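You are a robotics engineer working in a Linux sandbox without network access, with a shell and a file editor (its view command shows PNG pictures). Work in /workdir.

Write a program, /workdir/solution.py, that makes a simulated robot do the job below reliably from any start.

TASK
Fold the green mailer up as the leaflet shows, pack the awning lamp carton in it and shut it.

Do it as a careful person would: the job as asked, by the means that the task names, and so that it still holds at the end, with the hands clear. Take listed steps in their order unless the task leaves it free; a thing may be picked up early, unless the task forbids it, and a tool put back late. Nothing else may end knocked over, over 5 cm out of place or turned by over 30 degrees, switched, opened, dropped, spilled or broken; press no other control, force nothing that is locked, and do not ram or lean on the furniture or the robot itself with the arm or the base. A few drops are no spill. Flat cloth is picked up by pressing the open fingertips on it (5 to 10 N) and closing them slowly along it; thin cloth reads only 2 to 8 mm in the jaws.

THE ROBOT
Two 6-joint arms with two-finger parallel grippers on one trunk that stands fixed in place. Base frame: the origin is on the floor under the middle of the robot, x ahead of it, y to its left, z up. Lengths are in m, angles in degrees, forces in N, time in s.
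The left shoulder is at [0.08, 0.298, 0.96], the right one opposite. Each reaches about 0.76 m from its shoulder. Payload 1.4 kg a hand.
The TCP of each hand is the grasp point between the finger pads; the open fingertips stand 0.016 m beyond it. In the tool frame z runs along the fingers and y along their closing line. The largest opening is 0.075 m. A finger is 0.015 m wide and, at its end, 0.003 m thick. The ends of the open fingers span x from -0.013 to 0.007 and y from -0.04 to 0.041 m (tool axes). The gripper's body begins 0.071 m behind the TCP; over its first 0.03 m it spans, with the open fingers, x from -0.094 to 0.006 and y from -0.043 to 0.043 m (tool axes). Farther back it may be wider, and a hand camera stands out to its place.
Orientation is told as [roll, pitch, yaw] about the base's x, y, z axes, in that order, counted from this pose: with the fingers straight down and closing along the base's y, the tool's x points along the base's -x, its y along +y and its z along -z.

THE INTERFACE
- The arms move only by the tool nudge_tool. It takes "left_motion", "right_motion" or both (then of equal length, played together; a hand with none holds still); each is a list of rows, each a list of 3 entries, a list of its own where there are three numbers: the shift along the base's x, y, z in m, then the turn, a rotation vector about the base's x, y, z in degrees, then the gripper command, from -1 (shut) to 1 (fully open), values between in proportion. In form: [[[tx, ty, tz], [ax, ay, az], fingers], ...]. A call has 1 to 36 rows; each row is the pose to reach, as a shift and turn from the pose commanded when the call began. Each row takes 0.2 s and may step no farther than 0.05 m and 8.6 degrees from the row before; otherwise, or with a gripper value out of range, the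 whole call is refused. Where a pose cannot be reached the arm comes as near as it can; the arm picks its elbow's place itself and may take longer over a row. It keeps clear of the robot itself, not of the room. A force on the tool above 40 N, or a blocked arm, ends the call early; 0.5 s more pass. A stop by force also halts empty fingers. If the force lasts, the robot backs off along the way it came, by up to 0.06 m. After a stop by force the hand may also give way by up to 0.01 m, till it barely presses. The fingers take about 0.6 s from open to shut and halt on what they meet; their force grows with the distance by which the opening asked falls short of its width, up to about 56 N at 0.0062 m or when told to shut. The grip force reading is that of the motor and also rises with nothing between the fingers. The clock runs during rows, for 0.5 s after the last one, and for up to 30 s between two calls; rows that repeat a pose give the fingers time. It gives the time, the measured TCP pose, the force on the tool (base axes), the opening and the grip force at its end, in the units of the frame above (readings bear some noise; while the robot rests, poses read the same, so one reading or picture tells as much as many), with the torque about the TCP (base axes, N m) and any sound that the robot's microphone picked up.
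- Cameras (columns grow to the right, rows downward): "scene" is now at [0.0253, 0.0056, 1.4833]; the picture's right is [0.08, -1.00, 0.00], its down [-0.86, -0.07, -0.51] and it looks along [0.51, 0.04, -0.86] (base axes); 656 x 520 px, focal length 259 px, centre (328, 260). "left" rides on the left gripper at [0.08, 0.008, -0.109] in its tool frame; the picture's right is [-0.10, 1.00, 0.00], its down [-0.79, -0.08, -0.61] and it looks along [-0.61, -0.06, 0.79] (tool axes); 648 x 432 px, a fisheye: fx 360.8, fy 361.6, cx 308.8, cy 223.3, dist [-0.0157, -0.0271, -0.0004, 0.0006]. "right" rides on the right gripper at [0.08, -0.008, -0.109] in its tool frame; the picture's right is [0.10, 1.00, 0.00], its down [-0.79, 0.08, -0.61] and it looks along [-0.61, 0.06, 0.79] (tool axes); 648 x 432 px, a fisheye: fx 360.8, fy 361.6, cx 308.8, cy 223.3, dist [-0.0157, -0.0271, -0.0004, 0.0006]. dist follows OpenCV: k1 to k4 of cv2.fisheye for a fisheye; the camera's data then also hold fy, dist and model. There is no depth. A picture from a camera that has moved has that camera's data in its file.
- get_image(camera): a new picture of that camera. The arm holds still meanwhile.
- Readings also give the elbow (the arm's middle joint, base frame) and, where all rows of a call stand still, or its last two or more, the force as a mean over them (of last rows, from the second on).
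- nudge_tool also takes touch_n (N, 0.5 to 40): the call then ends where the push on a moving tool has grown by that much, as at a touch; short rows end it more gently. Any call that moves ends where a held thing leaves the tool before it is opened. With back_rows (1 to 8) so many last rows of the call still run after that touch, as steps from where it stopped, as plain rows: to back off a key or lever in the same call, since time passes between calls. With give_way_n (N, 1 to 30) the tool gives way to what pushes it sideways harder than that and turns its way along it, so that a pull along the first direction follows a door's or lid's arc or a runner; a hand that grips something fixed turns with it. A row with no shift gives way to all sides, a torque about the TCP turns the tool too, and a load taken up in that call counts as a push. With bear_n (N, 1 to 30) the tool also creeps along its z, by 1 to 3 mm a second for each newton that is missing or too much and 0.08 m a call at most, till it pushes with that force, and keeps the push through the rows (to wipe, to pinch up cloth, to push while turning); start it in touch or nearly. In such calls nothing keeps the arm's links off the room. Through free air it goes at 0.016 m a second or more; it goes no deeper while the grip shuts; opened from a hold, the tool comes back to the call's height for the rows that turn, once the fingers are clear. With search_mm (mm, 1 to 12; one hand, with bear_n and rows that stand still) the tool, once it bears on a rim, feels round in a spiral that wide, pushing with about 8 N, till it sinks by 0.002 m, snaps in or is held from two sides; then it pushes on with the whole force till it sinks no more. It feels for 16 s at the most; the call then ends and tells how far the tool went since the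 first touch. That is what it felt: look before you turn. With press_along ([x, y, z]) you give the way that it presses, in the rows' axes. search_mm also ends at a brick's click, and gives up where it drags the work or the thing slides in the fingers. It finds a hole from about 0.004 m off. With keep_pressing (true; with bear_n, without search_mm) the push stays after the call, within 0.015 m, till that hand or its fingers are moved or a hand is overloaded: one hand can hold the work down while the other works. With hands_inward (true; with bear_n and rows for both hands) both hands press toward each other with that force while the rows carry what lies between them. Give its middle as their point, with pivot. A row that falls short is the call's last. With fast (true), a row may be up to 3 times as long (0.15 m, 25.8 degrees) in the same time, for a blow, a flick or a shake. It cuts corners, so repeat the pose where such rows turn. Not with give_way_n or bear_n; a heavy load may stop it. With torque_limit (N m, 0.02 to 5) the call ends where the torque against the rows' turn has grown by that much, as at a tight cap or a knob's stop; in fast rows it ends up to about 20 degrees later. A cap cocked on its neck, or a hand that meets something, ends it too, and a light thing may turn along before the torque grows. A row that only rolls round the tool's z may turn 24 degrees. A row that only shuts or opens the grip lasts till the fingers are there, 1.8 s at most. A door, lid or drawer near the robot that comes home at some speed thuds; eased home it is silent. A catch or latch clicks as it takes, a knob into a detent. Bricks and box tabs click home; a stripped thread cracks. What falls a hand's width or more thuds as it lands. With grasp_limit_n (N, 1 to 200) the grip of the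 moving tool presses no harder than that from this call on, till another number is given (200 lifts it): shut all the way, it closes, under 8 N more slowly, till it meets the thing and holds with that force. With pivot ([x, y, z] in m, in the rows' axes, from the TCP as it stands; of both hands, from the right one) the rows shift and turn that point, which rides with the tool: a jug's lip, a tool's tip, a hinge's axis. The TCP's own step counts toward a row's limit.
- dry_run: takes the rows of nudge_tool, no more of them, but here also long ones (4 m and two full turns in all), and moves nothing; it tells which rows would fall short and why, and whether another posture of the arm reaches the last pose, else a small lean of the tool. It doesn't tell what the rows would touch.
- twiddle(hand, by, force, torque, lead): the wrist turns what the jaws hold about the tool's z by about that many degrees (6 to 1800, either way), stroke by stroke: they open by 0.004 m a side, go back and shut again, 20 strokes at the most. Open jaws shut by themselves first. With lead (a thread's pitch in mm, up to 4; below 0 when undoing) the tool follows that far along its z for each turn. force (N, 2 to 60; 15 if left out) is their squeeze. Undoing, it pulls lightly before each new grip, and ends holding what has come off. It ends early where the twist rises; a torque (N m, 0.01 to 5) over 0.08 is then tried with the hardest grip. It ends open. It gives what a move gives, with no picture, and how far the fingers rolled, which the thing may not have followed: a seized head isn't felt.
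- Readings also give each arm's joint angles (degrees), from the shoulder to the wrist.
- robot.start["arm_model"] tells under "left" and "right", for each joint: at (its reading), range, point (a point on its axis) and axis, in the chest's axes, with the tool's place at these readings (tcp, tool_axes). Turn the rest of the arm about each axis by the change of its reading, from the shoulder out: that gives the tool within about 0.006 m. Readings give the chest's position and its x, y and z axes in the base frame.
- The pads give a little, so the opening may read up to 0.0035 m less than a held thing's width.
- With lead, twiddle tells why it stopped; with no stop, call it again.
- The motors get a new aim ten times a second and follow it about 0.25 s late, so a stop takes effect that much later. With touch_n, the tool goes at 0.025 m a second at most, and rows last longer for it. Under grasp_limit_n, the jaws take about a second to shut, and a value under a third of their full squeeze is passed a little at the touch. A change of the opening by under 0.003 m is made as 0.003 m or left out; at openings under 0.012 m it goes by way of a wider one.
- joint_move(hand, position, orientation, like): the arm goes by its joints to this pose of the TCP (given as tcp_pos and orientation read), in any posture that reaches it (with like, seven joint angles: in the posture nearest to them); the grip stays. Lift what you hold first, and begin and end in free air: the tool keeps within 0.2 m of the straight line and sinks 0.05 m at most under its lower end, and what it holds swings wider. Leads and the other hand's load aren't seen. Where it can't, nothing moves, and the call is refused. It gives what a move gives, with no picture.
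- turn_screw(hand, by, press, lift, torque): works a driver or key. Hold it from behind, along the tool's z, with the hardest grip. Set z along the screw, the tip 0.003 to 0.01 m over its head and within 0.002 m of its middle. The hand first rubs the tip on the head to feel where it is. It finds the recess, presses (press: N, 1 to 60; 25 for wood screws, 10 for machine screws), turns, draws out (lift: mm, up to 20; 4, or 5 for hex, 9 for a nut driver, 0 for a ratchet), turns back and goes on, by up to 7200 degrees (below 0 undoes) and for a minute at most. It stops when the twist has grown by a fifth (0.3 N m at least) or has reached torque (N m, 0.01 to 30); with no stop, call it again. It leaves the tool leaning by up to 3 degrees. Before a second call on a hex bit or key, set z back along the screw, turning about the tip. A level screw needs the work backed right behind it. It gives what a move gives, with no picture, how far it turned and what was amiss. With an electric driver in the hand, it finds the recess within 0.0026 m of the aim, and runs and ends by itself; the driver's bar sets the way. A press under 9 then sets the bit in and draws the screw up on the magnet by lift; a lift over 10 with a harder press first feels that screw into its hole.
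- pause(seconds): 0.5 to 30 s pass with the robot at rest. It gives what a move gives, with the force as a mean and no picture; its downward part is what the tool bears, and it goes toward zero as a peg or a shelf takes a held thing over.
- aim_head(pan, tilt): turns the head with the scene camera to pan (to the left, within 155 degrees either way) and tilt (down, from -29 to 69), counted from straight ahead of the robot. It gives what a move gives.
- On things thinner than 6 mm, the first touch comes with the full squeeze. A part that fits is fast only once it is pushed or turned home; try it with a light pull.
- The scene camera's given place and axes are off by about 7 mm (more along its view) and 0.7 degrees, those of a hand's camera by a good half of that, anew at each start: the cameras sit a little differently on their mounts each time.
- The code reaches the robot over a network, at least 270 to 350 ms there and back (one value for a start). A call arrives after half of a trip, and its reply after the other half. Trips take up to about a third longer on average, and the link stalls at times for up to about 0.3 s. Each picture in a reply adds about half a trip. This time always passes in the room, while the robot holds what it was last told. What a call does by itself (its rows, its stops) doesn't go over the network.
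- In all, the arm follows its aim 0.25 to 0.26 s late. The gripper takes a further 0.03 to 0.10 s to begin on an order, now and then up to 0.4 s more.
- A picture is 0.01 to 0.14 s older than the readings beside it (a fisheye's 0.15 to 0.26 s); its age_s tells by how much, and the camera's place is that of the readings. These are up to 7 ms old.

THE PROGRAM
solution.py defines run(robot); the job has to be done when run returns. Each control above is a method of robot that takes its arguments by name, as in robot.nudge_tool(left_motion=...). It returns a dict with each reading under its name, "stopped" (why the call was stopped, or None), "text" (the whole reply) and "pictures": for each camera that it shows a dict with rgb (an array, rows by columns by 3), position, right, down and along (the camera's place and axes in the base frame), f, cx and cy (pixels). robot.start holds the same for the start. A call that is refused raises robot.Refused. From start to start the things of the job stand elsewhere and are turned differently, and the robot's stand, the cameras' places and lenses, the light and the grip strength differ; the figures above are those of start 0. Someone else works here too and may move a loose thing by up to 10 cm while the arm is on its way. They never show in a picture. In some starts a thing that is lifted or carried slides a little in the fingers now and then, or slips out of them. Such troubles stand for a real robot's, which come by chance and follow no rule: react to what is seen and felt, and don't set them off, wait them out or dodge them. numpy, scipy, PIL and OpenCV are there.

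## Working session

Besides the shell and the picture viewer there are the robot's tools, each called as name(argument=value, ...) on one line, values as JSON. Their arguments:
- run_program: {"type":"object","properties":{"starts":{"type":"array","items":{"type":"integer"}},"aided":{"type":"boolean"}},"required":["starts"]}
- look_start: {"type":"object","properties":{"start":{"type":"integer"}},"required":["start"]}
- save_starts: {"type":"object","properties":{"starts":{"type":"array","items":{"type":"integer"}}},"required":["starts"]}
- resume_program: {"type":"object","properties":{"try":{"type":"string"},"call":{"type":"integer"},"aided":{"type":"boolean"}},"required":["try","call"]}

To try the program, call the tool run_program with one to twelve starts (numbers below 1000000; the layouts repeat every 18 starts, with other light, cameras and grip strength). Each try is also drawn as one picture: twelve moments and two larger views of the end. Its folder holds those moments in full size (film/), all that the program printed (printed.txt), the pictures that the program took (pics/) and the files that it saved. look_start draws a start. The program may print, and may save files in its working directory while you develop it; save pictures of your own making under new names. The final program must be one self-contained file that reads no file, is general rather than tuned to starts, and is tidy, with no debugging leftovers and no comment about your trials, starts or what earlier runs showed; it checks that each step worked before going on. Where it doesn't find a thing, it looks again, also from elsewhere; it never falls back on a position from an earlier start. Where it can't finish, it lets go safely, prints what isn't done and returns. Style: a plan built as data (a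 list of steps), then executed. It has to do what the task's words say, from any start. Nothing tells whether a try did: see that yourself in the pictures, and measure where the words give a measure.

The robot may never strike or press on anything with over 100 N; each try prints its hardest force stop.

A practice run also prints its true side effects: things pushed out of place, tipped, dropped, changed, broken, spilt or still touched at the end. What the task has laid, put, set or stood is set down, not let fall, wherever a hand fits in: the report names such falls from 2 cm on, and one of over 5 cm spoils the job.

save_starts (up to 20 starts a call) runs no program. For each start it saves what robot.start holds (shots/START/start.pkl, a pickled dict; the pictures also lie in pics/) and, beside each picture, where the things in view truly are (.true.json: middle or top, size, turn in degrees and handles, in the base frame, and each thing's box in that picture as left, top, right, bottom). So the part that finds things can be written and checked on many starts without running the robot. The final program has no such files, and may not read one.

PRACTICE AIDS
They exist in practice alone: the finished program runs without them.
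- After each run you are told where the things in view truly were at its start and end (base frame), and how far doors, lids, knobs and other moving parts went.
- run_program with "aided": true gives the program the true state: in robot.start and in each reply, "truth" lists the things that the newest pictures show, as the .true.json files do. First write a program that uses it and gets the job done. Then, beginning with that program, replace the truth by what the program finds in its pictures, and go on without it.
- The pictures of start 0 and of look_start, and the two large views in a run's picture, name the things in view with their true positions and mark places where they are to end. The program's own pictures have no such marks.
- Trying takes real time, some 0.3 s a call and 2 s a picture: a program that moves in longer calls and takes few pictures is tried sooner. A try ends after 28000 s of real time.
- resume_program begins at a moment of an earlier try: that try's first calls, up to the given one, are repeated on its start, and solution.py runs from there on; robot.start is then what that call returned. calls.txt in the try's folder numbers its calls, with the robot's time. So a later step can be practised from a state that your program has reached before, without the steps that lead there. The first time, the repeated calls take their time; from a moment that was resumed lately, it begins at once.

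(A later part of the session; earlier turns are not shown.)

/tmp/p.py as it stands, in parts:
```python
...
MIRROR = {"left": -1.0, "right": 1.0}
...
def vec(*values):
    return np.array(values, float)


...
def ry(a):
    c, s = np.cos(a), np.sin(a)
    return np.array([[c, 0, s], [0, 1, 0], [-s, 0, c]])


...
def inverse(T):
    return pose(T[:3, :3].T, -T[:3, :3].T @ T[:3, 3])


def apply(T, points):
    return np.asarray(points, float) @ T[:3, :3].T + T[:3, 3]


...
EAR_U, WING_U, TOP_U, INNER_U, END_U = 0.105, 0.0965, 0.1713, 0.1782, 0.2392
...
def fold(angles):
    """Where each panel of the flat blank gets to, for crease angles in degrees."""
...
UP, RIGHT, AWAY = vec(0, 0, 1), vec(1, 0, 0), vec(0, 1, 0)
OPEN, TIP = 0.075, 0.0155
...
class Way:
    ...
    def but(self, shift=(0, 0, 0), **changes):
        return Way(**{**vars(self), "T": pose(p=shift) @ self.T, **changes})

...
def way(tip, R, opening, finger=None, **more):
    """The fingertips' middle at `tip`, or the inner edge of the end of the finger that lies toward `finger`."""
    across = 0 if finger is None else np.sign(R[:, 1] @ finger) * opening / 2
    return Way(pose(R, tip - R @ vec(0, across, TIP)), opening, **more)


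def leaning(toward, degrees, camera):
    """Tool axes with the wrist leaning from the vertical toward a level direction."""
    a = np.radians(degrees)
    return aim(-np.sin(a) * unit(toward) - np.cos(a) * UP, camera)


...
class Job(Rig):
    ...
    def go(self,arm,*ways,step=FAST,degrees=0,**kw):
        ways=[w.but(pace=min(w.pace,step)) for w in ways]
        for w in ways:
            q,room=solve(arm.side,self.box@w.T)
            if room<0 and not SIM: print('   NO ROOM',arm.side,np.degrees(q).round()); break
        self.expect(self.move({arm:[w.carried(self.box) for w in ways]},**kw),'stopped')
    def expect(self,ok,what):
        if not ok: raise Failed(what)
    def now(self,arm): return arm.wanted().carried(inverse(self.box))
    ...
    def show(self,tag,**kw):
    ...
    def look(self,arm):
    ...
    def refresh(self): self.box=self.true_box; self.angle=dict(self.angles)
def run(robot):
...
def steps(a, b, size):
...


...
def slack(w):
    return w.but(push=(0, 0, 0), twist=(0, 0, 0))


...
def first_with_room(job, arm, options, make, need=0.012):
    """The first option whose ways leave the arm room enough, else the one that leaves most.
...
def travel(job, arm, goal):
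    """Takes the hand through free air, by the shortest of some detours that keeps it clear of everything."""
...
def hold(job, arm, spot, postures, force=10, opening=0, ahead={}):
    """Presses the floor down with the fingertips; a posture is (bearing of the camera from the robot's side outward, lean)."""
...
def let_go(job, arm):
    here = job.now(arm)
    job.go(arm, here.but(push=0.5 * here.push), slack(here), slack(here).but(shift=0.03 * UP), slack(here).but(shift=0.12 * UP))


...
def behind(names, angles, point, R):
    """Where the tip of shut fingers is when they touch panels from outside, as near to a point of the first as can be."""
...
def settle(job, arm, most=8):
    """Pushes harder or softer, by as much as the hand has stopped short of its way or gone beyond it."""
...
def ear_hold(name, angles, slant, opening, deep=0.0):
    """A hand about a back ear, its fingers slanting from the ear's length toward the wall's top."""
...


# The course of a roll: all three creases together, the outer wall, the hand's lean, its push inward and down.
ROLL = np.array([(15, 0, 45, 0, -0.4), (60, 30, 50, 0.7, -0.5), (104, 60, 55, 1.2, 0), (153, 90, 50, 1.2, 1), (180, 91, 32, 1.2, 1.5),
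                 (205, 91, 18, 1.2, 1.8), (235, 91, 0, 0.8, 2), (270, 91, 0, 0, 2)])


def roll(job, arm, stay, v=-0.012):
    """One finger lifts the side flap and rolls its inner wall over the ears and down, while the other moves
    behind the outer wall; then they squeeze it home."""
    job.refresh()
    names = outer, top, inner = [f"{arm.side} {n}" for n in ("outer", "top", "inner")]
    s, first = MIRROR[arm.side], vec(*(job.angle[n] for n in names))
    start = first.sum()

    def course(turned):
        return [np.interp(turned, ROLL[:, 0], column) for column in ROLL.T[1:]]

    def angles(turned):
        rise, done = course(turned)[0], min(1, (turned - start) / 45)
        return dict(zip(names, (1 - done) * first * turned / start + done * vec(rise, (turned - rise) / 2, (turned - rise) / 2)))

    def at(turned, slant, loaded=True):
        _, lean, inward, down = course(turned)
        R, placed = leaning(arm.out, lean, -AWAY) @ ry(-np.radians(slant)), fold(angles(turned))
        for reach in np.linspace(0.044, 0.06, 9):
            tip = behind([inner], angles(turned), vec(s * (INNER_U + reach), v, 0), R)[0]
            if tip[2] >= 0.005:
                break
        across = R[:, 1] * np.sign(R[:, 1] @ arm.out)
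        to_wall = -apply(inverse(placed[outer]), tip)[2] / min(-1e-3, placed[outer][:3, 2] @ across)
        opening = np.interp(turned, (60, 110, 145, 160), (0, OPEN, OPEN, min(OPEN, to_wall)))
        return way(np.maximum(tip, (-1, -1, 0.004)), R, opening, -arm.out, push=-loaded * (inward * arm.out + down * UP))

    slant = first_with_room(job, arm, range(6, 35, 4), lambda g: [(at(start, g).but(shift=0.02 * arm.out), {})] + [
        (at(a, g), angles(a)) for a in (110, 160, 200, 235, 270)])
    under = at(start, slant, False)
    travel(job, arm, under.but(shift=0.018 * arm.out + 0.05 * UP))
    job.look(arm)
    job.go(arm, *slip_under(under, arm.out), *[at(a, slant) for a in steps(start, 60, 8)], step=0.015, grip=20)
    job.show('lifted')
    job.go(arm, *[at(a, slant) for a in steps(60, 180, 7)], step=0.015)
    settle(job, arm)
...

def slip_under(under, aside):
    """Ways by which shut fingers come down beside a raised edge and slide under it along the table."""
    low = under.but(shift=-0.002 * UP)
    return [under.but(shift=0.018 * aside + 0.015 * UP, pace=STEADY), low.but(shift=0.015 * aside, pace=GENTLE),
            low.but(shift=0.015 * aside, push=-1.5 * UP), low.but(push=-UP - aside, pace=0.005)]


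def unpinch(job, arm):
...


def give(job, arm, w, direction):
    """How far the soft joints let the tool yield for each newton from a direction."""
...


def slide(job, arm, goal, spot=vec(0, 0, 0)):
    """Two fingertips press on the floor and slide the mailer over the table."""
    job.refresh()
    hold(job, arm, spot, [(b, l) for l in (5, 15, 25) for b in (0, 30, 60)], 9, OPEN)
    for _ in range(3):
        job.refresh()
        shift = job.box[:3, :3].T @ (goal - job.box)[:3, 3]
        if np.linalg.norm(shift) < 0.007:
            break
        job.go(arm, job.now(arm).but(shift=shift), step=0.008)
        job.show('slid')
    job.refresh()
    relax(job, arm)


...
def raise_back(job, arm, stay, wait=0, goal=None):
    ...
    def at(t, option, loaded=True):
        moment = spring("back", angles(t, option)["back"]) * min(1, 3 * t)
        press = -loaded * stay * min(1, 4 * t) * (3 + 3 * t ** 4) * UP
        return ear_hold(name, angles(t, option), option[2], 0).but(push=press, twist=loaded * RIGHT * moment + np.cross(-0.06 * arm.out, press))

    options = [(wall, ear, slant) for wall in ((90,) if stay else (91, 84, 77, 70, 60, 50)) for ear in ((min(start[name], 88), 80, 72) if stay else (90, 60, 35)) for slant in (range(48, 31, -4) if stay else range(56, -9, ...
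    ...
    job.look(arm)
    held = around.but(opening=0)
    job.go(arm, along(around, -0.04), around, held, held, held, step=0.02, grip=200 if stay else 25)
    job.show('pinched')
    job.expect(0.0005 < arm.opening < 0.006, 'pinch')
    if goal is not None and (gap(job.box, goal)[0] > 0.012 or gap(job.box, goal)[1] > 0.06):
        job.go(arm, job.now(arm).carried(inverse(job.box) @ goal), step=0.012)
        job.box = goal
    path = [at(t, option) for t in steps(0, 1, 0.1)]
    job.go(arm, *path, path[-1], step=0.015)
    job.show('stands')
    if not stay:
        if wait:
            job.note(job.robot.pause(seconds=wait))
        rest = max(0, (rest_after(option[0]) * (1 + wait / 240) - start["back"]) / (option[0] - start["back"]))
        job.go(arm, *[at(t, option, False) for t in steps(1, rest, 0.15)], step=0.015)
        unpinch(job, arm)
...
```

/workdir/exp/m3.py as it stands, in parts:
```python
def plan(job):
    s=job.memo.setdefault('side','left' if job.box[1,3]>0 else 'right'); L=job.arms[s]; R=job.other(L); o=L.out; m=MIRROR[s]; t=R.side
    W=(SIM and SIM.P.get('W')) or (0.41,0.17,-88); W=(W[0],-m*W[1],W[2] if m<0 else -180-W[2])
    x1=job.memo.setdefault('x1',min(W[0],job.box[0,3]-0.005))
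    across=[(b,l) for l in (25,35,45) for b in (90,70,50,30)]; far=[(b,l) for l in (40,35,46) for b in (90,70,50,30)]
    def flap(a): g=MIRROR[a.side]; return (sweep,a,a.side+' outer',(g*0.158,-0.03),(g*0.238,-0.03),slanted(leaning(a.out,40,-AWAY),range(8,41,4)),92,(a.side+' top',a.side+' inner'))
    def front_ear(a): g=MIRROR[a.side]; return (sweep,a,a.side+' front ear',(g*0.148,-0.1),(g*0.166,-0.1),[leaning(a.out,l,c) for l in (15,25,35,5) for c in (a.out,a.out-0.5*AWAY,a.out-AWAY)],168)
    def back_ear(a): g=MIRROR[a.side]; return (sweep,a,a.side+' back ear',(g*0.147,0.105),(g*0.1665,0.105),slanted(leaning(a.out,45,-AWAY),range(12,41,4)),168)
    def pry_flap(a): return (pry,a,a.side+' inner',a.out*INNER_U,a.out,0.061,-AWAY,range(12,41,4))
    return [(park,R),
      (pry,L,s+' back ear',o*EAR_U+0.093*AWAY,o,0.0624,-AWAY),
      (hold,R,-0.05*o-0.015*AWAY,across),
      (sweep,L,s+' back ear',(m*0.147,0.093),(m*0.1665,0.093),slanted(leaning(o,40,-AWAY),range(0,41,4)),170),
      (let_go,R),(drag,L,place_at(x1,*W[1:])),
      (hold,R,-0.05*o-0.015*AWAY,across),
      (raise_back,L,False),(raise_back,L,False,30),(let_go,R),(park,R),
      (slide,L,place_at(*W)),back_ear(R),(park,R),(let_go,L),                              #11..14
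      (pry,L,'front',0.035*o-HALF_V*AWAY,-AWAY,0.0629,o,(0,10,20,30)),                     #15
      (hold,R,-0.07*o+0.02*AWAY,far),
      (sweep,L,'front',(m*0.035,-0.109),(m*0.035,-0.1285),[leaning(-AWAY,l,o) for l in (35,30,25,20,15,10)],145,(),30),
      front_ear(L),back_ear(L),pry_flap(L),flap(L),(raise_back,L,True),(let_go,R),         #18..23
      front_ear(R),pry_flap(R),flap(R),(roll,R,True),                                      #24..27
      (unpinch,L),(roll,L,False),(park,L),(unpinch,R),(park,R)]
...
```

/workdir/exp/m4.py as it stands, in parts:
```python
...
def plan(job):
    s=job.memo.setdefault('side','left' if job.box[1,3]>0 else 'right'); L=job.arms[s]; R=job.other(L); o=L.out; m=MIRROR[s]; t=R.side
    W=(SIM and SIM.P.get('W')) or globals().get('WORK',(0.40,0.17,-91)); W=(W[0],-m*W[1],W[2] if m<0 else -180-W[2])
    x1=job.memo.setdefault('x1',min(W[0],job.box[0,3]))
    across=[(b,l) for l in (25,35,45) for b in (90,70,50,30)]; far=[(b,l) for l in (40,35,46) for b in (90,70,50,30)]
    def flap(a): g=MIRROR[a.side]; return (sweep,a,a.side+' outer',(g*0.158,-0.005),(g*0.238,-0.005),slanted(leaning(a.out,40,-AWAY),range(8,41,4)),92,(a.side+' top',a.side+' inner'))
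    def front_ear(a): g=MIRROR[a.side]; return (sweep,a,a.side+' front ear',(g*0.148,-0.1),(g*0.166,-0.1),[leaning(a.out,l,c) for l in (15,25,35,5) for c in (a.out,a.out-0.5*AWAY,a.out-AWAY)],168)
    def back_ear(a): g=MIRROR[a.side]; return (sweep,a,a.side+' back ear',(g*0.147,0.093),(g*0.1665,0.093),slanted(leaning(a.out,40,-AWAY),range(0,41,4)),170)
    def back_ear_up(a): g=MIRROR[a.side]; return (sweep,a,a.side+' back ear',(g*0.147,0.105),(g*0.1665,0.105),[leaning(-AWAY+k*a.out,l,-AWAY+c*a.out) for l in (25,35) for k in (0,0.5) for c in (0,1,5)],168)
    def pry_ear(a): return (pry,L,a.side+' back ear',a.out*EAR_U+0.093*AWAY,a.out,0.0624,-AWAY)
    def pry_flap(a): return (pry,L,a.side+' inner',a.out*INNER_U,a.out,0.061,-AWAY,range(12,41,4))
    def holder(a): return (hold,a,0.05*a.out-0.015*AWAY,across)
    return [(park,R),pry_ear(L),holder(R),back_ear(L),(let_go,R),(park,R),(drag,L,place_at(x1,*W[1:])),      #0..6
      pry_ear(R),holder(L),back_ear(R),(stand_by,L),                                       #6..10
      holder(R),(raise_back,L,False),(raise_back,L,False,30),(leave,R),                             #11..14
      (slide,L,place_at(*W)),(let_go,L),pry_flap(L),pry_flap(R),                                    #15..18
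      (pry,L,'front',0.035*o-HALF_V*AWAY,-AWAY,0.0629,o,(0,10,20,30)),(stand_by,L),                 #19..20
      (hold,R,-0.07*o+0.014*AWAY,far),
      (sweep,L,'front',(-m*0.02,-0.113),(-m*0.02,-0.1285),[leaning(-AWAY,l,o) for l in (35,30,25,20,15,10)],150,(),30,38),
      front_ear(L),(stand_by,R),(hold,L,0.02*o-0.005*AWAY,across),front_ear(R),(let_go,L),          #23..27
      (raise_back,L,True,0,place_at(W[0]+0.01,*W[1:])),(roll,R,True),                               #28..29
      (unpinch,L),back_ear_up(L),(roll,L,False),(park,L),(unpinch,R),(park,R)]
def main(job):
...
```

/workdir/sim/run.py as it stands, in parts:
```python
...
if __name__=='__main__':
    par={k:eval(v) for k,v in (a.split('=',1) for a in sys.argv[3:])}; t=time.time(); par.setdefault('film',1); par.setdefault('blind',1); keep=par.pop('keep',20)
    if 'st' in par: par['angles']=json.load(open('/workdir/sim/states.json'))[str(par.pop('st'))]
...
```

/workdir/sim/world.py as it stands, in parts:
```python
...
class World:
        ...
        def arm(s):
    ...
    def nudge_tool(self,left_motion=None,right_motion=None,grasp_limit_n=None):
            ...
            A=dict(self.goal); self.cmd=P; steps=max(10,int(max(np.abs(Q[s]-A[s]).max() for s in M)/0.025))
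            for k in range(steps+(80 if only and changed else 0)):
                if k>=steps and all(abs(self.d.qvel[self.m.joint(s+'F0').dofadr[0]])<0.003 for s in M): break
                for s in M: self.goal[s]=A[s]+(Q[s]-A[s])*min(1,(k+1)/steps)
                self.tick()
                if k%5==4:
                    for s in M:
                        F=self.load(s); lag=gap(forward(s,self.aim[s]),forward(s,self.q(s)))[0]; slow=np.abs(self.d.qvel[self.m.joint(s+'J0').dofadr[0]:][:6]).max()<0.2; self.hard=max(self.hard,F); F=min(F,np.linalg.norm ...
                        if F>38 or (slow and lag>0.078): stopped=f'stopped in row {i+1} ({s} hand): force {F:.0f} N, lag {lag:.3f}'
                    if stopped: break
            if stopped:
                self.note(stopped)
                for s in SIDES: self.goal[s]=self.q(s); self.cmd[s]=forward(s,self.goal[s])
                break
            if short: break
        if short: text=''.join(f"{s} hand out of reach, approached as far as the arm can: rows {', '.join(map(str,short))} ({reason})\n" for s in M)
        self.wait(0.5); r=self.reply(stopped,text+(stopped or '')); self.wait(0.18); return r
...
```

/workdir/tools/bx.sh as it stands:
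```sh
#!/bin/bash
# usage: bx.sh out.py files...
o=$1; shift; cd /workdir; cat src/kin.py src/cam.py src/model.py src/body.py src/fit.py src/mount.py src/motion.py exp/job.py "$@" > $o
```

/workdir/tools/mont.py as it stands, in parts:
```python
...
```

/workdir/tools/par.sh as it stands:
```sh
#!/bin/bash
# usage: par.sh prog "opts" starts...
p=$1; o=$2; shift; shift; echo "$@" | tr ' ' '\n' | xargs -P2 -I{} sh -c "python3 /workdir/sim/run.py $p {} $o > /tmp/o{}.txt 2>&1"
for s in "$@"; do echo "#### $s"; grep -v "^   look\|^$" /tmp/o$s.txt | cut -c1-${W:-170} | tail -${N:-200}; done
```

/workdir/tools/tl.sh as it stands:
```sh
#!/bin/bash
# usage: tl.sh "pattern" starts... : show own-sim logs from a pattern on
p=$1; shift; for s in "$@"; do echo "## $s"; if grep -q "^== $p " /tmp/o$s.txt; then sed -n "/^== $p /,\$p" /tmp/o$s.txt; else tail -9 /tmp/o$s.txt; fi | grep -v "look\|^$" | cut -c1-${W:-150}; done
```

```bash
cd /workdir && cp exp/steps.py exp/steps_c8.py && python3 - <<'EOF'
s=open('exp/steps.py').read()
a=s.index('# The course of a roll'); b=s.index('def slip_under')
new='''# The course of a roll: all three creases together, the outer wall, the hand's lean, its push inward and down.
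ROLL = np.array([(100, 30, 55, 0.3, 0), (140, 55, 55, 0.5, 0), (158, 72, 48, 1.2, 0.3), (178, 91, 30, 2.2, 0.8),
                 (205, 91, 18, 1, 1.8), (235, 91, 0, 0, 2), (270, 91, 0, 0, 2)])


def roll(job, arm, stay, v=-0.012):
    """One finger rolls the inner wall over the ears and down while the other raises the outer wall; then they squeeze it home."""
    job.refresh()
    names = outer, top, inner = [f"{arm.side} {n}" for n in ("outer", "top", "inner")]
    s, first = MIRROR[arm.side], vec(*(job.angle[n] for n in names))
    start = first.sum()

    def course(turned):
        return [np.interp(turned, ROLL[:, 0], column) for column in ROLL.T[1:]]

    def angles(turned):
        rise, done = course(turned)[0], min(1, (turned - start) / max(20, 150 - start))
        return dict(zip(names, (1 - done) * first * turned / start + done * vec(rise, (turned - rise) / 2, (turned - rise) / 2)))

    def at(turned, slant, loaded=True):
        _, lean, inward, down = course(turned)
        R, placed = leaning(arm.out, lean, -AWAY) @ ry(-np.radians(slant)), fold(angles(turned))
        tip = behind([inner], angles(turned), vec(s * (INNER_U + 0.044), v, 0), R)[0]
        across = R[:, 1] * np.sign(R[:, 1] @ arm.out)
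        to_wall = -apply(inverse(placed[outer]), tip)[2] / min(-1e-3, placed[outer][:3, 2] @ across)
        opening = np.interp(turned, (145, 165), (OPEN, min(OPEN, to_wall)))
        return way(tip, R, opening, -arm.out, push=-loaded * (inward * arm.out + down * UP))

    slant = first_with_room(job, arm, range(6, 35, 4), lambda g: [(at(start, g).but(shift=0.02 * arm.out), {})] + [
        (at(a, g), angles(a)) for a in (140, 160, 200, 235, 270)])
    beside_it = at(start, slant, False).but(shift=0.02 * arm.out)
    travel(job, arm, beside_it.but(shift=0.02 * arm.out + 0.03 * UP))
    job.look(arm)
    job.go(arm, beside_it, *[at(a, slant) for a in steps(start, 180, 7)], step=0.015, grip=20)
    settle(job, arm)
    job.show('over')
    job.go(arm, *[at(a, slant) for a in steps(180, 225, 6)], step=0.015)
    job.show('half')
    job.go(arm, *[at(a, slant) for a in steps(225, 270, 6)], *[at(270, slant).but(opening=0)] * 3, step=0.015)
    job.show('squeezed')
    job.expect(0.004 < arm.opening < 0.015, 'roll')
    job.go(arm, *[at(270, slant).but(opening=0, push=-3 * UP)] * 2, grip=200)
    if not stay:
        unpinch(job, arm)


'''
open('exp/steps.py','w').write(s[:a]+new+s[b:])
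s=open('exp/m4.py').read()
s=s.replace("(roll,R,True),  ","flap(R),(roll,R,True),").replace("back_ear_up(L),(roll,L,False)","back_ear_up(L),flap(L),(roll,L,False)")
open('exp/m4.py','w').write(s)
EOF
tools/bx.sh /tmp/p.py exp/steps.py exp/m4.py; time tools/par.sh /tmp/p.py "film=0" 13 7 >/dev/null; tools/tl.sh 28 13 7; cat sim/states.json
```

```text
## 13
[102] swept 268s @407,171,-92 l[22,-38,34]w0 r[70,18,7]w0 front=138 LFE=-5 RFE=-5
[104] left 301s @409,171,-92 l[9,-113,136]w0 r[70,18,7]w0 RT=0
== 23 sweep left left front ear
   option 3 of 12 0.012
[107] started 308s @408,171,-91 l[-148,-45,27]w0 r[70,18,7]w0 LFE=-0 LT=1
   TEXT 108 stopped in row 19 (left hand): force 28 N, lag 0.079
[108] FAILED stopped 312s @409,164,-91 l[-147,-52,32]w0 r[65,19,8]w0 front=131 RI=17
sim 312 real 26 {'k': 1.32, 'mu_f': 0.96, 'mu_c': 0.57, 'sett': 0.59}
## 7
== 28 raise_back left 
   stroke (90, 88, 48)
[124] pinched 354s @405,176,-93 tilt(1, 1) l[-107,64,46]w1 r[143,-35,134]w0 LFE=87
[125] stands 357s @398,184,-97 l[-104,34,30]w2 r[151,-18,134]w0 back=89 lid=-0 LI=18
== 29 sweep right right outer
   option 1 of 9 -0.003
[128] started 368s @412,176,-87 l[-110,34,29]w2 r[207,-6,12]w0 back=92 LBE=81 RBE=89 RT=13 RI=31
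[129] swept 371s @414,189,-87 tilt(1, 1) l[-108,35,30]w2 r[118,-2,74]w0 LBE=84 RO=81 RT=22 RI=24
[130] left 374s @410,179,-90 tilt(2, 2) l[-108,34,32]w2 r[204,-5,100]w0 RO=38 RT=10 RI=18
== 30 roll right 
   option 4 of 8 0.014
   settle 3.4 mm 2.3 + 1.3 N
[134] over 384s @409,182,-88 l[-109,35,29]w2 r[88,-13,65]w58 RO=87 RT=44 RI=41
[135] half 386s @408,180,-89 l[-108,35,29]w2 r[89,-12,44]w44 RT=69 RI=56
   TEXT 136 click
[136] squeezed 389s @411,181,-88 tilt(1, 0) l[-109,35,30]w2 r[105,-11,33]w9 RO=90 RT=90 RI=90
== 31 unpinch left 
[138] let go 392s @422,182,-90 l[-105,-17,94]w30 r[105,-10,32]w8 back=84 LBE=90
== 32 sweep left left back ear
   option 11 of 12 0.013
[141] started 400s @415,187,-90 l[-97,32,46]w0 r[105,-10,32]w8 front=84 LBE=114
[142] swept 403s @433,181,-92 l[-74,40,41]w0 r[106,-9,32]w8 LBE=146
[143] left 406s @422,184,-90 l[-141,7,137]w0 r[105,-10,31]w8 LBE=92
== 33 sweep left left outer
   option 0 of 9 -0.002
[146] started 415s @410,186,-89 l[-206,0,11]w0 r[105,-10,32]w9 LT=12 LI=31
[147] swept 418s @406,180,-88 l[-105,0,70]w0 r[105,-9,32]w8 front=91 back=81 LFE=89 LBE=100 LO=79 LT=70 LI=34
[148] left 421s @414,186,-89 l[-200,-11,99]w0 r[104,-9,32]w8 front=85 LBE=90 LO=20 LT=39 LI=19
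== 34 roll left 
   option 3 of 8 0.014
[151] over 428s @411,181,-89 l[-87,-9,56]w58 r[105,-10,31]w8 front=88 flap=-3 LO=88 LT=57 LI=35
[152] half 431s @416,185,-89 l[-90,-9,34]w43 r[105,-10,32]w9 front=86 LT=73 LI=62
   TEXT 153 click
[153] squeezed 434s @409,185,-89 l[-105,-15,15]w9 r[105,-11,32]w8 front=88 LT=90 LI=91
[155] let go 437s @410,188,-89 l[-100,-25,90]w30 r[105,-10,32]w8 front=84
== 35 park left 
== 36 unpinch right 
[157] let go 442s @408,189,-89 r[109,-33,99]w30 back=84
== 37 park right 
sim 446 real 51 {'k': 1.18, 'mu_f': 0.97, 'mu_c': 0.57, 'sett': 0.58}
{"1": {"back": 48, "front": 16, "left back ear": 80, "right back ear": 92}, "2": {"back": 48, "front": 74, "left back ear": 80, "right back ear": 92}, "64": {"back": 48, "front": 64, "left back ear": 80, "right back ear": 92, "left front ear": 90, "right front ear": 90, "right inner": 14, "left inner": 14}, "74": {"back": 48, "front": 74, "left back ear": 80, "right back ear": 92, "left front ear": 90, "right front ear": 90, "right inner": 14, "left inner": 14}, "84": {"back": 48, "front": 84, "left back ear": 80, "right back ear": 92, "left front ear": 90, "right front ear": 90, "right inner": 14, "left inner": 14}, "r": {"back": 90, "front": 90, "left back ear": 90, "right back ear": 90, "left front ear": 90, "right front ear": 90, "right outer": 30, "right top": 52, "right inner": 16, "left outer": 30, "left top": 52, "left inner": 16}, "r55_48": {"back": 48, "front": 55, "left back ear": 90, "right back ear": 90, "left front ear": 90, "right front ear": 90, "right outer": 30, "right top": 52, "right inner": 16, "left outer": 0, "left top": 0, "left inner": 16}, "r55_65": {"back": 65, "front": 55, "left back ear": 90, "right back ear": 90, "left front ear": 90, "right front ear": 90, "right outer": 30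, "right top": 52, "right inner": 16, "left outer": 0, "left top": 0, "left inner": 16}, "r55_75": {"back": 75, "front": 55, "left back ear": 90, "right back ear": 90, "left front ear": 90, "right front ear": 90, "right outer": 30, "right top": 52, "right inner": 16, "left outer": 0, "left top": 0, "left inner": 16}, "r55_90": {"back": 90, "front": 55, "left back ear": 90, "right back ear": 90, "left front ear": 90, "right front ear": 90, "right outer": 30, "right top": 52, "right inner": 16, "left outer": 0, "left top": 0, "left inner": 16}, "r64_48": {"back": 48, "front": 64, "left back ear": 90, "right back ear": 90, "left front ear": 90, "right front ear": 90, "right outer": 30, "right top": 52, "right inner": 16, "left outer": 0, "left top": 0, "left inner": 16}, "r64_65": {"back": 65, "front": 64, "left back ear": 90, "right back ear": 90, "left front ear": 90, "right front ear": 90, "right outer": 30, "right top": 52, "right inner": 16, "left outer": 0, "left top": 0, "left inner": 16}, "r64_75": {"back": 75, "front": 64, "left back ear": 90, "right back ear": 90, "left front ear": 90, "right front ear": 90, "right outer": 30, "right top": 52, "right inner": 16, "left outer": 0, "left top": 0, "left inner": 16}, "r64_90": {"back": 90, "front": 64, "left back ear": 90, "right back ear": 90, "left front ear": 90, "right front ear": 90, "right outer": 30, "right top": 52, "right inner": 16, "left outer": 0, "left top": 0, "left inner": 16}, "r74_48": {"back": 48, "front": 74, "left back ear": 90, "right back ear": 90, "left front ear": 90, "right front ear": 90, "right outer": 30, "right top": 52, "right inner": 16, "left outer": 0, "left top": 0, "left inner": 16}, "r74_65": {"back": 65, "front": 74, "left back ear": 90, "right back ear": 90, "left front ear": 90, "right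 front ear": 90, "right outer": 30, "right top": 52, "right inner": 16, "left outer": 0, "left top": 0, "left inner": 16}, "r74_75": {"back": 75, "front": 74, "left back ear": 90, "right back ear": 90, "left front ear": 90, "right front ear": 90, "right outer": 30, "right top": 52, "right inner": 16, "left outer": 0, "left top": 0, "left inner": 16}, "r74_90": {"back": 90, "front": 74, "left back ear": 90, "right back ear": 90, "left front ear": 90, "right front ear": 90, "right outer": 30, "right top": 52, "right inner": 16, "left outer": 0, "left top": 0, "left inner": 16}, "r84_48": {"back": 48, "front": 84, "left back ear": 90, "right back ear": 90, "left front ear": 90, "right front ear": 90, "right outer": 30, "right top": 52, "right inner": 16, "left outer": 0, "left top": 0, "left inner": 16}, "r84_65": {"back": 65, "front": 84, "left back ear": 90, "right back ear": 90, "left front ear": 90, "right front ear": 90, "right outer": 30, "right top": 52, "right inner": 16, "left outer": 0, "left top": 0, "left inner": 16}, "r84_75": {"back": 75, "front": 84, "left back ear": 90, "right back ear": 90, "left front ear": 90, "right front ear": 90, "right outer": 30, "right top": 52, "right inner": 16, "left outer": 0, "left top": 0, "left inner": 16}, "r84_90": {"back": 90, "front": 84, "left back ear": 90, "right back ear": 90, "left front ear": 90, "right front ear": 90, "right outer": 30, "right top": 52, "right inner": 16, "left outer": 0, "left top": 0, "left inner": 16}, "s": {"back": 48, "front": 82, "left back ear": 87, "right back ear": 90, "left front ear": 89, "right front ear": 89, "right inner": 14, "left inner": 14}}
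real	0m51.685s
user	1m18.041s
sys	0m0.221s
```

```bash
cd /workdir && time tools/par.sh /tmp/p.py "film=0" 0 8 9 16 3 17 14 4 >/dev/null; for s in 0 8 9 16 3 17 14 4; do echo "## $s"; grep -c click /tmp/o$s.txt; grep -B4 "FAILED\|Traceback" /tmp/o$s.txt | cut -c1-150 | tail -6; grep "travel spare" /tmp/o$s.txt | tr -d '\n'; echo; done
```

```text
## 0
2
   travel spare 0.0 [np.float64(0.0), np.float64(0.034)]
## 8
0
   settle 34.3 mm 2.3 + 8.0 N
[134] over 387s @415,191,-95 l[-128,25,23]w2 r[115,45,64]w58 back=88 lid=17 LBE=62 RFE=87 RO=61 RT=56 RI=48 RW=-88
[135] half 389s @416,194,-95 l[-127,25,23]w2 r[135,56,62]w43 front=88 lid=13 RFE=91 RO=46 RT=62 RI=60 RW=-106
[136] squeezed 393s @417,187,-93 l[-129,26,23]w2 r[147,56,17]w0 lid=10 RFE=88 RO=-0 RT=87 RI=83
[136] FAILED roll 393s @417,187,-93 l[-129,26,23]w2 r[147,56,17]w0 
   travel spare -0.0 [np.float64(0.047), np.float64(0.014)]   travel spare 0.0 [np.float64(-0.003), np.float64(0.033)]
## 9
0
== 28 raise_back left 
   stroke (90, np.float64(76.7), 48)
[123] pinched 356s @415,184,-98 l[-111,57,44]w2 r[156,-23,129]w0 LBE=80 LT=-0
   TEXT 124 stopped in row 2 (left hand): force 40 N, lag 0.006
[124] FAILED stopped 358s @417,175,-94 l[-113,55,45]w1 r[146,-36,129]w0 back=51 RFE=85 RBE=93

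## 16
0
== 26 sweep right right front ear
   option 6 of 12 0.004
[117] started 338s @411,173,-91 l[-19,-6,6]w0 r[149,-67,36]w0 front=87 RFE=10
   TEXT 118 right hand out of reach, approached as far as the arm can: rows 19 (the arm would meet the other arm)
[118] FAILED stopped 343s @410,175,-91 l[-19,-6,6]w0 r[83,-40,38]w0 front=82 RFE=136

## 3
0
[16] swept 38s @387,232,-101 l[-69,94,12]w0 r[51,-15,6]w0 LBE=171
[17] left 40s @387,232,-101 l[-141,79,130]w0 r[50,-15,6]w0 LBE=94
== 4 let_go right 
   TEXT 18 right hand out of reach, approached as far as the arm can: rows 6 (right: out of reach [ 55.  67. -63. -24. -11. -12.])
[18] FAILED stopped 42s @387,232,-101 l[-141,79,130]w0 r[50,-15,124]w0 

## 17
0
   travel spare 0.0 [np.float64(0.003), np.float64(0.031)]
[130] over 375s @500,146,-48 l[-137,38,12]w0 r[30,-83,62]w58 LBE=41
[131] half 377s @509,147,-45 l[-143,37,10]w2 r[31,-78,60]w44 front=91 LBE=37
[132] squeezed 381s @515,146,-43 l[-146,37,10]w2 r[32,-105,8]w0 front=84 RO=39
[132] FAILED roll 381s @515,146,-43 l[-146,37,10]w2 r[32,-105,8]w0 
   travel spare 0.0 [np.float64(0.003), np.float64(0.031)]
## 14
0
   option 2 of 9 0.033
[58] holds 174s @253,166,-90 l[0,-1,4]w75 
[59] slid 178s @296,177,-88 l[-2,15,14]w74 
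   TEXT 60 stopped in row 2 (left hand): force 24 N, lag 0.078
[60] FAILED stopped 180s @298,177,-88 l[-2,15,14]w75 

## 4
0
   option 3 of 8 0.014
[136] over 375s @470,152,-61 l[-122,36,27]w2 r[45,-74,56]w58 back=92 LBE=58
[137] half 378s @476,157,-57 l[-125,38,27]w2 r[39,-68,63]w43 front=90 lid=0 RBE=90
   TEXT 138 stopped in row 8 (right hand): force 17 N, lag 0.081
[138] FAILED stopped 380s @482,158,-55 l[-123,38,29]w2 r[31,-69,66]w26 front=84 LBE=54

real	2m28.753s
user	4m36.917s
sys	0m0.688s
```

```bash
cd /workdir && tools/tl.sh 28 17 4 8 0 | grep -v "option\|^== 3[5-7]" | cut -c1-130 | awk '/^##/{n=0} {n++; if(n<=13) print}'
```

```text
## 17
== 28 raise_back left 
   stroke (90, 88, 36)
[121] pinched 345s @411,174,-94 l[-104,71,45]w2 r[147,-27,132]w0 
[122] stands 348s @410,171,-96 tilt(1, 1) l[-106,33,28]w2 r[145,-21,132]w0 front=85 back=89 lid=1 LFE=80 LBE=89 LI=18 RFE=86
== 29 sweep right right outer
[125] started 360s @451,150,-70 l[-119,39,21]w2 r[206,-17,12]w0 LFE=86 LBE=63 RBE=90 RT=12 RI=30
[126] swept 364s @442,157,-74 l[-115,37,21]w2 r[124,-1,47]w0 LBE=68 RO=76 RT=2 RI=17
[127] left 366s @436,151,-76 l[-116,38,20]w2 r[204,7,99]w0 RO=35
== 30 roll right 
   travel spare 0.0 [np.float64(0.003), np.float64(0.031)]
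[130] over 375s @500,146,-48 l[-137,38,12]w0 r[30,-83,62]w58 LBE=41
[131] half 377s @509,147,-45 l[-143,37,10]w2 r[31,-78,60]w44 front=91 LBE=37
## 4
== 28 raise_back left 
   stroke (90, 88, 36)
[126] pinched 350s @405,184,-95 l[-105,70,46]w2 r[147,-30,132]w0 
[128] stands 354s @413,173,-93 tilt(3, 4) l[-105,30,35]w2 r[135,-44,132]w0 back=88 LFE=85
== 29 sweep right right outer
[131] started 361s @421,177,-91 tilt(5, 5) l[-106,29,37]w2 r[222,-7,3]w0 LI=18 RFE=82 RI=23
[132] swept 365s @425,190,-88 tilt(4, 5) l[-105,29,36]w2 r[124,-12,69]w0 front=84 RFE=99 RO=56 RT=73 RI=43
[133] left 367s @419,176,-91 tilt(4, 4) l[-105,29,35]w2 r[199,-16,99]w0 RFE=83 RO=16 RT=39 RI=22
== 30 roll right 
[136] over 375s @470,152,-61 l[-122,36,27]w2 r[45,-74,56]w58 back=92 LBE=58
[137] half 378s @476,157,-57 l[-125,38,27]w2 r[39,-68,63]w43 front=90 lid=0 RBE=90
   TEXT 138 stopped in row 8 (right hand): force 17 N, lag 0.081
## 8
== 28 raise_back left 
   stroke (90, np.float64(52.5), 36)
[124] pinched 358s @416,169,-89 l[-128,69,42]w2 r[140,-24,130]w0 
[125] stands 362s @427,166,-85 tilt(1, 1) l[-131,39,28]w2 r[134,-45,130]w0 back=91 lid=0 LBE=48 LI=19
== 29 sweep right right outer
[128] started 372s @451,156,-74 l[-141,39,23]w1 r[210,-9,9]w0 LBE=38 RT=10 RI=29 RW=0
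[129] swept 375s @441,163,-79 l[-138,35,23]w2 r[123,4,51]w0 LBE=44 RBE=94 RO=78 RT=6 RI=19
[130] left 378s @444,153,-77 l[-140,37,23]w2 r[197,-5,94]w0 LBE=40 RO=36
== 30 roll right 
   travel spare 0.0 [np.float64(-0.003), np.float64(0.033)]
   settle 34.3 mm 2.3 + 8.0 N
[134] over 387s @415,191,-95 l[-128,25,23]w2 r[115,45,64]w58 back=88 lid=17 LBE=62 RFE=87 RO=61 RT=56 RI=48 RW=-88
## 0
== 28 raise_back left 
   stroke (90, 88, 36)
[121] pinched 346s @399,177,-93 l[-105,71,45]w2 r[146,-25,134]w0 
[123] stands 350s @409,171,-95 tilt(3, 3) l[-104,31,34]w2 r[142,-29,134]w0 back=88
== 29 sweep right right outer
[126] started 360s @405,173,-95 tilt(1, 1) l[-104,31,29]w2 r[205,-2,9]w0 front=91 LFE=86 LI=20 RT=12 RI=30
[127] swept 363s @409,184,-92 l[-102,31,28]w2 r[114,-3,72]w0 back=91 RFE=89 RO=81 RT=49 RI=20
[128] left 366s @408,166,-92 l[-105,32,28]w2 r[191,-24,100]w0 lid=0 LFE=78 LBE=88 RFE=85 RO=36 RT=37
== 30 roll right 
   settle 7.7 mm 2.3 + 2.5 N
[132] over 375s @452,163,-70 l[-117,35,28]w2 r[83,-62,54]w58 front=86 LFE=74 LBE=70 RFE=90 RO=90 RT=47 RI=49
[133] half 378s @454,163,-69 l[-117,35,27]w2 r[89,-62,44]w44 RT=62 RI=62
```

```bash
cd /workdir && python3 - <<'EOF'
s=open('exp/steps.py').read()
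s=s.replace('''        press = -loaded * stay * min(1, 4 * t) * (3 + 3 * t ** 4) * UP
        return ear_hold(name, angles(t, option), option[2], 0).but(push=press, twist=loaded * RIGHT * moment + np.cross(-0.06 * arm.out, press))
''','''        w = ear_hold(name, angles(t, option), option[2], 0)
        press = -loaded * stay * min(1, 4 * t) * (0.25 + 0.75 * t ** 6) * min(14, 0.055 / give(job, arm, w, UP)) * UP
        return w.but(push=press, twist=loaded * RIGHT * moment * (1 - stay * t ** 6) + np.cross(-0.05 * arm.out, press))
''')
open('exp/steps.py','w').write(s)
EOF
cat > tools/sum.sh <<'EOF'
#!/bin/bash
# usage: sum.sh prog "opts" starts... : one line per start
p=$1; o=$2; shift; shift; echo "$@" | tr ' ' '\n' | xargs -P2 -I{} sh -c "python3 /workdir/sim/run.py $p {} $o > /tmp/o{}.txt 2>&1"
for s in "$@"; do f=/tmp/o$s.txt; if grep -q "FAILED\|Traceback" $f; then echo "$s FAIL $(grep '^==' $f | tail -1) | $(grep 'TEXT' $f | grep -v click | tail -1 | cut -c12-100) | $(grep 'FAILED\|Error' $f | tail -1 | cut -c1-110)"; else echo "$s ok clicks=$(grep -c click $f) $(grep '^END' $f | cut -c1-170) $(grep '^sim' $f | cut -c1-9)"; fi; done
EOF
chmod +x tools/sum.sh; tools/bx.sh /tmp/p.py exp/steps.py exp/m4.py; time tools/sum.sh /tmp/p.py "film=0 st=\\\"\\'s\\'\\\" place=[0.405,0.17,-92] range=[28,36]" 7 13 0 8 9 16 17 4; tools/tl.sh 28 17 4 | grep -v option | cut -c1-140
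```

```text
7 FAIL  |  | KeyError: "'s'"
13 FAIL  |  | KeyError: "'s'"
0 FAIL  |  | KeyError: "'s'"
8 FAIL  |  | KeyError: "'s'"
9 FAIL  |  | KeyError: "'s'"
16 FAIL  |  | KeyError: "'s'"
17 FAIL  |  | KeyError: "'s'"
4 FAIL  |  | KeyError: "'s'"
## 17
Traceback (most recent call last):
  File "/workdir/sim/run.py", line 11, in <module>
    if 'st' in par: par['angles']=json.load(open('/workdir/sim/states.json'))[str(par.pop('st'))]
                                  ~~~~~~~~~~~~~~~~~~~~~~~~~~~~~~~~~~~~~~~~~~~^^^^^^^^^^^^^^^^^^^^
KeyError: "'s'"
## 4
Traceback (most recent call last):
  File "/workdir/sim/run.py", line 11, in <module>
    if 'st' in par: par['angles']=json.load(open('/workdir/sim/states.json'))[str(par.pop('st'))]
                                  ~~~~~~~~~~~~~~~~~~~~~~~~~~~~~~~~~~~~~~~~~~~^^^^^^^^^^^^^^^^^^^^
KeyError: "'s'"
real	0m3.138s
user	0m5.416s
sys	0m0.513s
```

```bash
cd /workdir && sed -i "s/par={k:eval(v) for k,v in (a.split('=',1) for a in sys.argv\[3:\])}/par={k:(v if k in('st','arm') else eval(v)) for k,v in (a.split('=',1) for a in sys.argv[3:])}/" sim/run.py && time tools/sum.sh /tmp/p.py "film=0 st=s place=[0.405,0.17,-92] range=[28,36]" 7 13 0 8 9 16 17 4; tools/tl.sh 28 17 4 | grep -v option | cut -c1-140
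```

```text
7 ok clicks=2  sim 88 re
13 ok clicks=2  sim 90 re
0 FAIL == 28 raise_back left  | topped in row 6 (left hand): force 39 N, lag 0.015 | [4] FAILED stopped 8s @404,174,-94 l[-105,45,40]w2 r[609,23,195]w75 back=67
8 ok clicks=2  sim 91 re
9 ok clicks=2  sim 92 re
16 ok clicks=2  sim 90 re
17 FAIL == 28 raise_back left  | topped in row 6 (left hand): force 40 N, lag 0.015 | [4] FAILED stopped 8s @404,177,-96 l[-104,42,40]w1 r[561,-37,196]w75 back=69 LBE=91
4 ok clicks=2  sim 91 re
## 17
== 28 raise_back left 
   stroke (90, np.float64(87.0), 48)
[3] pinched 6s @412,170,-92 l[-106,57,46]w1 r[549,-89,196]w75 front=82 back=48 lid=-3 LFE=90 LBE=86 LI=13 RFE=88 RBE=90 RI=13
   TEXT 4 stopped in row 6 (left hand): force 40 N, lag 0.015
[4] FAILED stopped 8s @404,177,-96 l[-104,42,40]w1 r[561,-37,196]w75 back=69 LBE=91
sim 8 real 1 {'k': 1.31, 'mu_f': 0.75, 'mu_c': 0.53, 'sett': 0.59}
## 4
== 28 raise_back left 
   stroke (90, np.float64(87.0), 48)
[3] pinched 5s @412,168,-90 l[-110,58,45]w1 front=82 back=46 lid=-3 LFE=89 LBE=86 LI=13 RFE=89 RBE=90 RI=13
[4] stands 8s @405,168,-91 l[-106,30,27]w2 back=91 lid=0
== 29 sweep right right outer
[7] started 17s @405,169,-91 l[-107,31,27]w2 r[222,-3,3]w0 RT=3 RI=22
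[8] swept 20s @411,186,-90 tilt(2, 2) l[-104,31,30]w2 r[123,-5,70]w0 lid=-2 LBE=91 RO=57 RT=67 RI=43
[9] left 23s @409,183,-93 tilt(3, 3) l[-103,30,31]w2 r[215,-15,97]w0 RO=17 RT=34 RI=20
== 30 roll right 
[12] over 30s @405,183,-94 tilt(2, 3) l[-103,30,31]w2 r[88,-14,61]w58 RO=87 RT=54 RI=37
[13] half 33s @406,184,-94 tilt(3, 3) l[-103,30,31]w2 r[90,-14,39]w43 RT=72 RI=61
   TEXT 14 click
[14] squeezed 36s @404,184,-93 tilt(1, 1) l[-104,31,28]w2 r[106,-11,24]w9 RO=90 RT=90 RI=91
== 31 unpinch left 
[16] let go 40s @417,181,-94 tilt(3, 3) l[-96,-30,86]w30 r[105,-12,26]w8 back=84
== 32 sweep left left back ear
[19] started 47s @423,180,-95 tilt(2, 3) l[-99,29,46]w0 r[106,-11,25]w8 back=79 LBE=112
[20] swept 50s @436,174,-98 tilt(3, 4) l[-76,40,40]w0 r[106,-11,26]w8 LBE=145
[21] left 53s @436,175,-98 tilt(4, 4) l[-143,-8,138]w0 r[105,-12,26]w8 LBE=90
== 33 sweep left left outer
[24] started 63s @430,179,-97 tilt(3, 3) l[-211,-4,14]w0 r[106,-11,25]w8 LFE=92 LT=11 LI=27
   settle 2.3 mm 2.3 + 0.6 N
[26] swept 68s @430,177,-98 tilt(2, 2) l[-113,-6,52]w0 r[106,-11,24]w8 back=84 LO=90 LI=15
[27] left 70s @426,181,-96 tilt(2, 2) l[-195,-11,100]w0 r[106,-11,24]w8 LO=44
== 34 roll left 
   travel spare 0.0 [np.float64(0.01), np.float64(-0.004)]
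   settle 9.8 mm 2.3 + 2.7 N
[31] over 79s @430,179,-99 tilt(2, 2) l[-84,-12,61]w58 r[105,-11,24]w8 LBE=95 LO=91 LT=47 LI=40
[32] half 82s @434,179,-98 tilt(2, 2) l[-89,-14,41]w43 r[105,-10,25]w8 front=79 LBE=90 LT=58 LI=72
   TEXT 33 click
[33] squeezed 85s @439,176,-99 tilt(3, 3) l[-105,-13,26]w9 r[105,-11,25]w8 LT=90 LI=91
[35] let go 88s @436,178,-98 tilt(3, 3) l[-99,-51,91]w30 r[106,-12,25]w8 
== 35 park left 
sim 91 real 21 {'k': 1.37, 'mu_f': 0.85, 'mu_c': 0.6, 'sett': 0.58}
real	1m8.786s
user	2m15.489s
sys	0m0.587s
```

```bash
cd /workdir && sed -i "s/if F>38 or (slow and lag>0.078): stopped=f'stopped in row {i+1} ({s} hand): force {F:.0f} N, lag {lag:.3f}'/if F>38 or (slow and lag>0.078): stopped=f'stopped in row {i+1} ({s}): {F:.0f} N, lag {lag:.3f} '+' '.join(f'{a}|{b}:{f:.0f}' for (a,b),f in sorted(self.contacts().items(),key=lambda x:-x[1])[:5]).replace('left','L').replace('right','R')+f' W{self.wrench(s).round(1)}'/" sim/world.py && tools/sum.sh /tmp/p.py "film=0 st=s place=[0.405,0.17,-92] range=[28,36]" 0 17 >/dev/null; grep -h TEXT /tmp/o0.txt /tmp/o17.txt
```

```text
   TEXT 4 stopped in row 6 (left): 39 N, lag 0.015 L back ear|L2:46 L back ear|L4:28 floor|table:18 L back ear|L1:16 L back ear|L5:14 W[37.8 -0.1  7.5  0.1 10.3 -0.4]
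   TEXT 4 stopped in row 6 (left): 40 N, lag 0.015 L back ear|L2:46 L back ear|L4:29 L back ear|L1:23 floor|table:18 L back ear|L5:14 W[36.6  0.9  6.4 -0.1  9.9 -0.1]
```

```bash
cd /workdir && python3 - <<'EOF'
s=open('exp/steps.py').read()
s=s.replace("path = [at(t, option) for t in steps(0, 1, 0.1)]","path = [at(t, option) for t in steps(0, 1, 0.05)]")
s=s.replace('''    job.go(arm, here.but(push=0.5 * here.push), slack(here), slack(here).but(shift=0.03 * UP), slack(here).but(shift=0.12 * UP))
''','''    free = slack(here)
    top = first_with_room(job, arm, [free.but(shift=h * UP + d * (arm.out - AWAY)) for h in (0.12, 0.09, 0.06) for d in (0, 0.02)], lambda w: [(w, {})])
    job.go(arm, here.but(push=0.5 * here.push), free, free.but(shift=0.03 * UP), top)
''')
s=s.replace('''        job.go(arm, job.now(arm).but(shift=shift), step=0.008)
        job.show('slid')''','''        try:
            job.go(arm, job.now(arm).but(shift=shift), step=0.008)
        except Failed:
            job.go(arm, job.now(arm).but(push=-7 * UP))
        job.show('slid')''')
s=s.replace("hold(job, arm, spot, [(b, l) for l in (5, 15, 25) for b in (0, 30, 60)], 9, OPEN)","hold(job, arm, spot, [(b, l) for l in (5, 15, 25) for b in (0, 30, 60)], 8, OPEN)")
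open('exp/steps.py','w').write(s)
s=open('exp/m4.py').read()
s=s.replace("for l in (35,30,25,20,15,10)],150,(),30,38)","for l in (35,30,25,20,15,10)],job.memo.setdefault('front',150 if job.box[1,3]>0.19 else 140),(),30,38)")
open('exp/m4.py','w').write(s)
EOF
tools/bx.sh /tmp/p.py exp/steps.py exp/m4.py; time tools/sum.sh /tmp/p.py "film=0" 7 13 0 8 9 16 17 4 14 3
```

```text
7 FAIL == 34 roll left  |  | [155] FAILED roll 442s @415,187,-87 l[-77,-14,49]w65 r[105,-12,31]w9 
13 FAIL == 34 roll left  |  | [154] FAILED roll 440s @450,159,-95 tilt(4, 4) l[-167,-10,28]w3 r[103,-8,50]w9 
0 ok clicks=2  sim 447 r
8 FAIL == 29 sweep right right outer |  right hand out of reach, approached as far as the arm can: rows 3 (right: out of reach [ | [128] FAILED stopped 372s @491,144,-51 tilt(2, 4) l[-145,44,21]w1 r[252,-28,30]w0 LBE=31
9 FAIL == 34 roll left  |  | [154] FAILED roll 439s @432,176,-87 tilt(2, 4) l[-97,-26,17]w0 r[106,-9,30]w8 
16 FAIL == 28 raise_back left  |  | [122] FAILED pinch 358s @415,177,-92 tilt(1, 2) l[-115,58,45]w0 r[146,-39,137]w0 
17 FAIL == 30 roll right  |  right hand out of reach, approached as far as the arm can: rows 9 (right: out of reach [ | [128] FAILED stopped 374s @506,151,-47 l[-141,34,11]w2 r[201,-102,77]w50 RBE=90 RO=22
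4 ok clicks=2  sim 448 r
14 ok clicks=2  sim 443 r
3 FAIL == 34 roll left  |  stopped in row 7 (left): 43 N, lag 0.028 R outer|R4:55 R inner|R1:45 L1|table:34 R inner | [152] FAILED stopped 429s @409,206,-95 l[-240,-3,33]w75 r[106,-10,36]w9 
real	4m0.863s
user	7m36.497s
sys	0m0.885s
```

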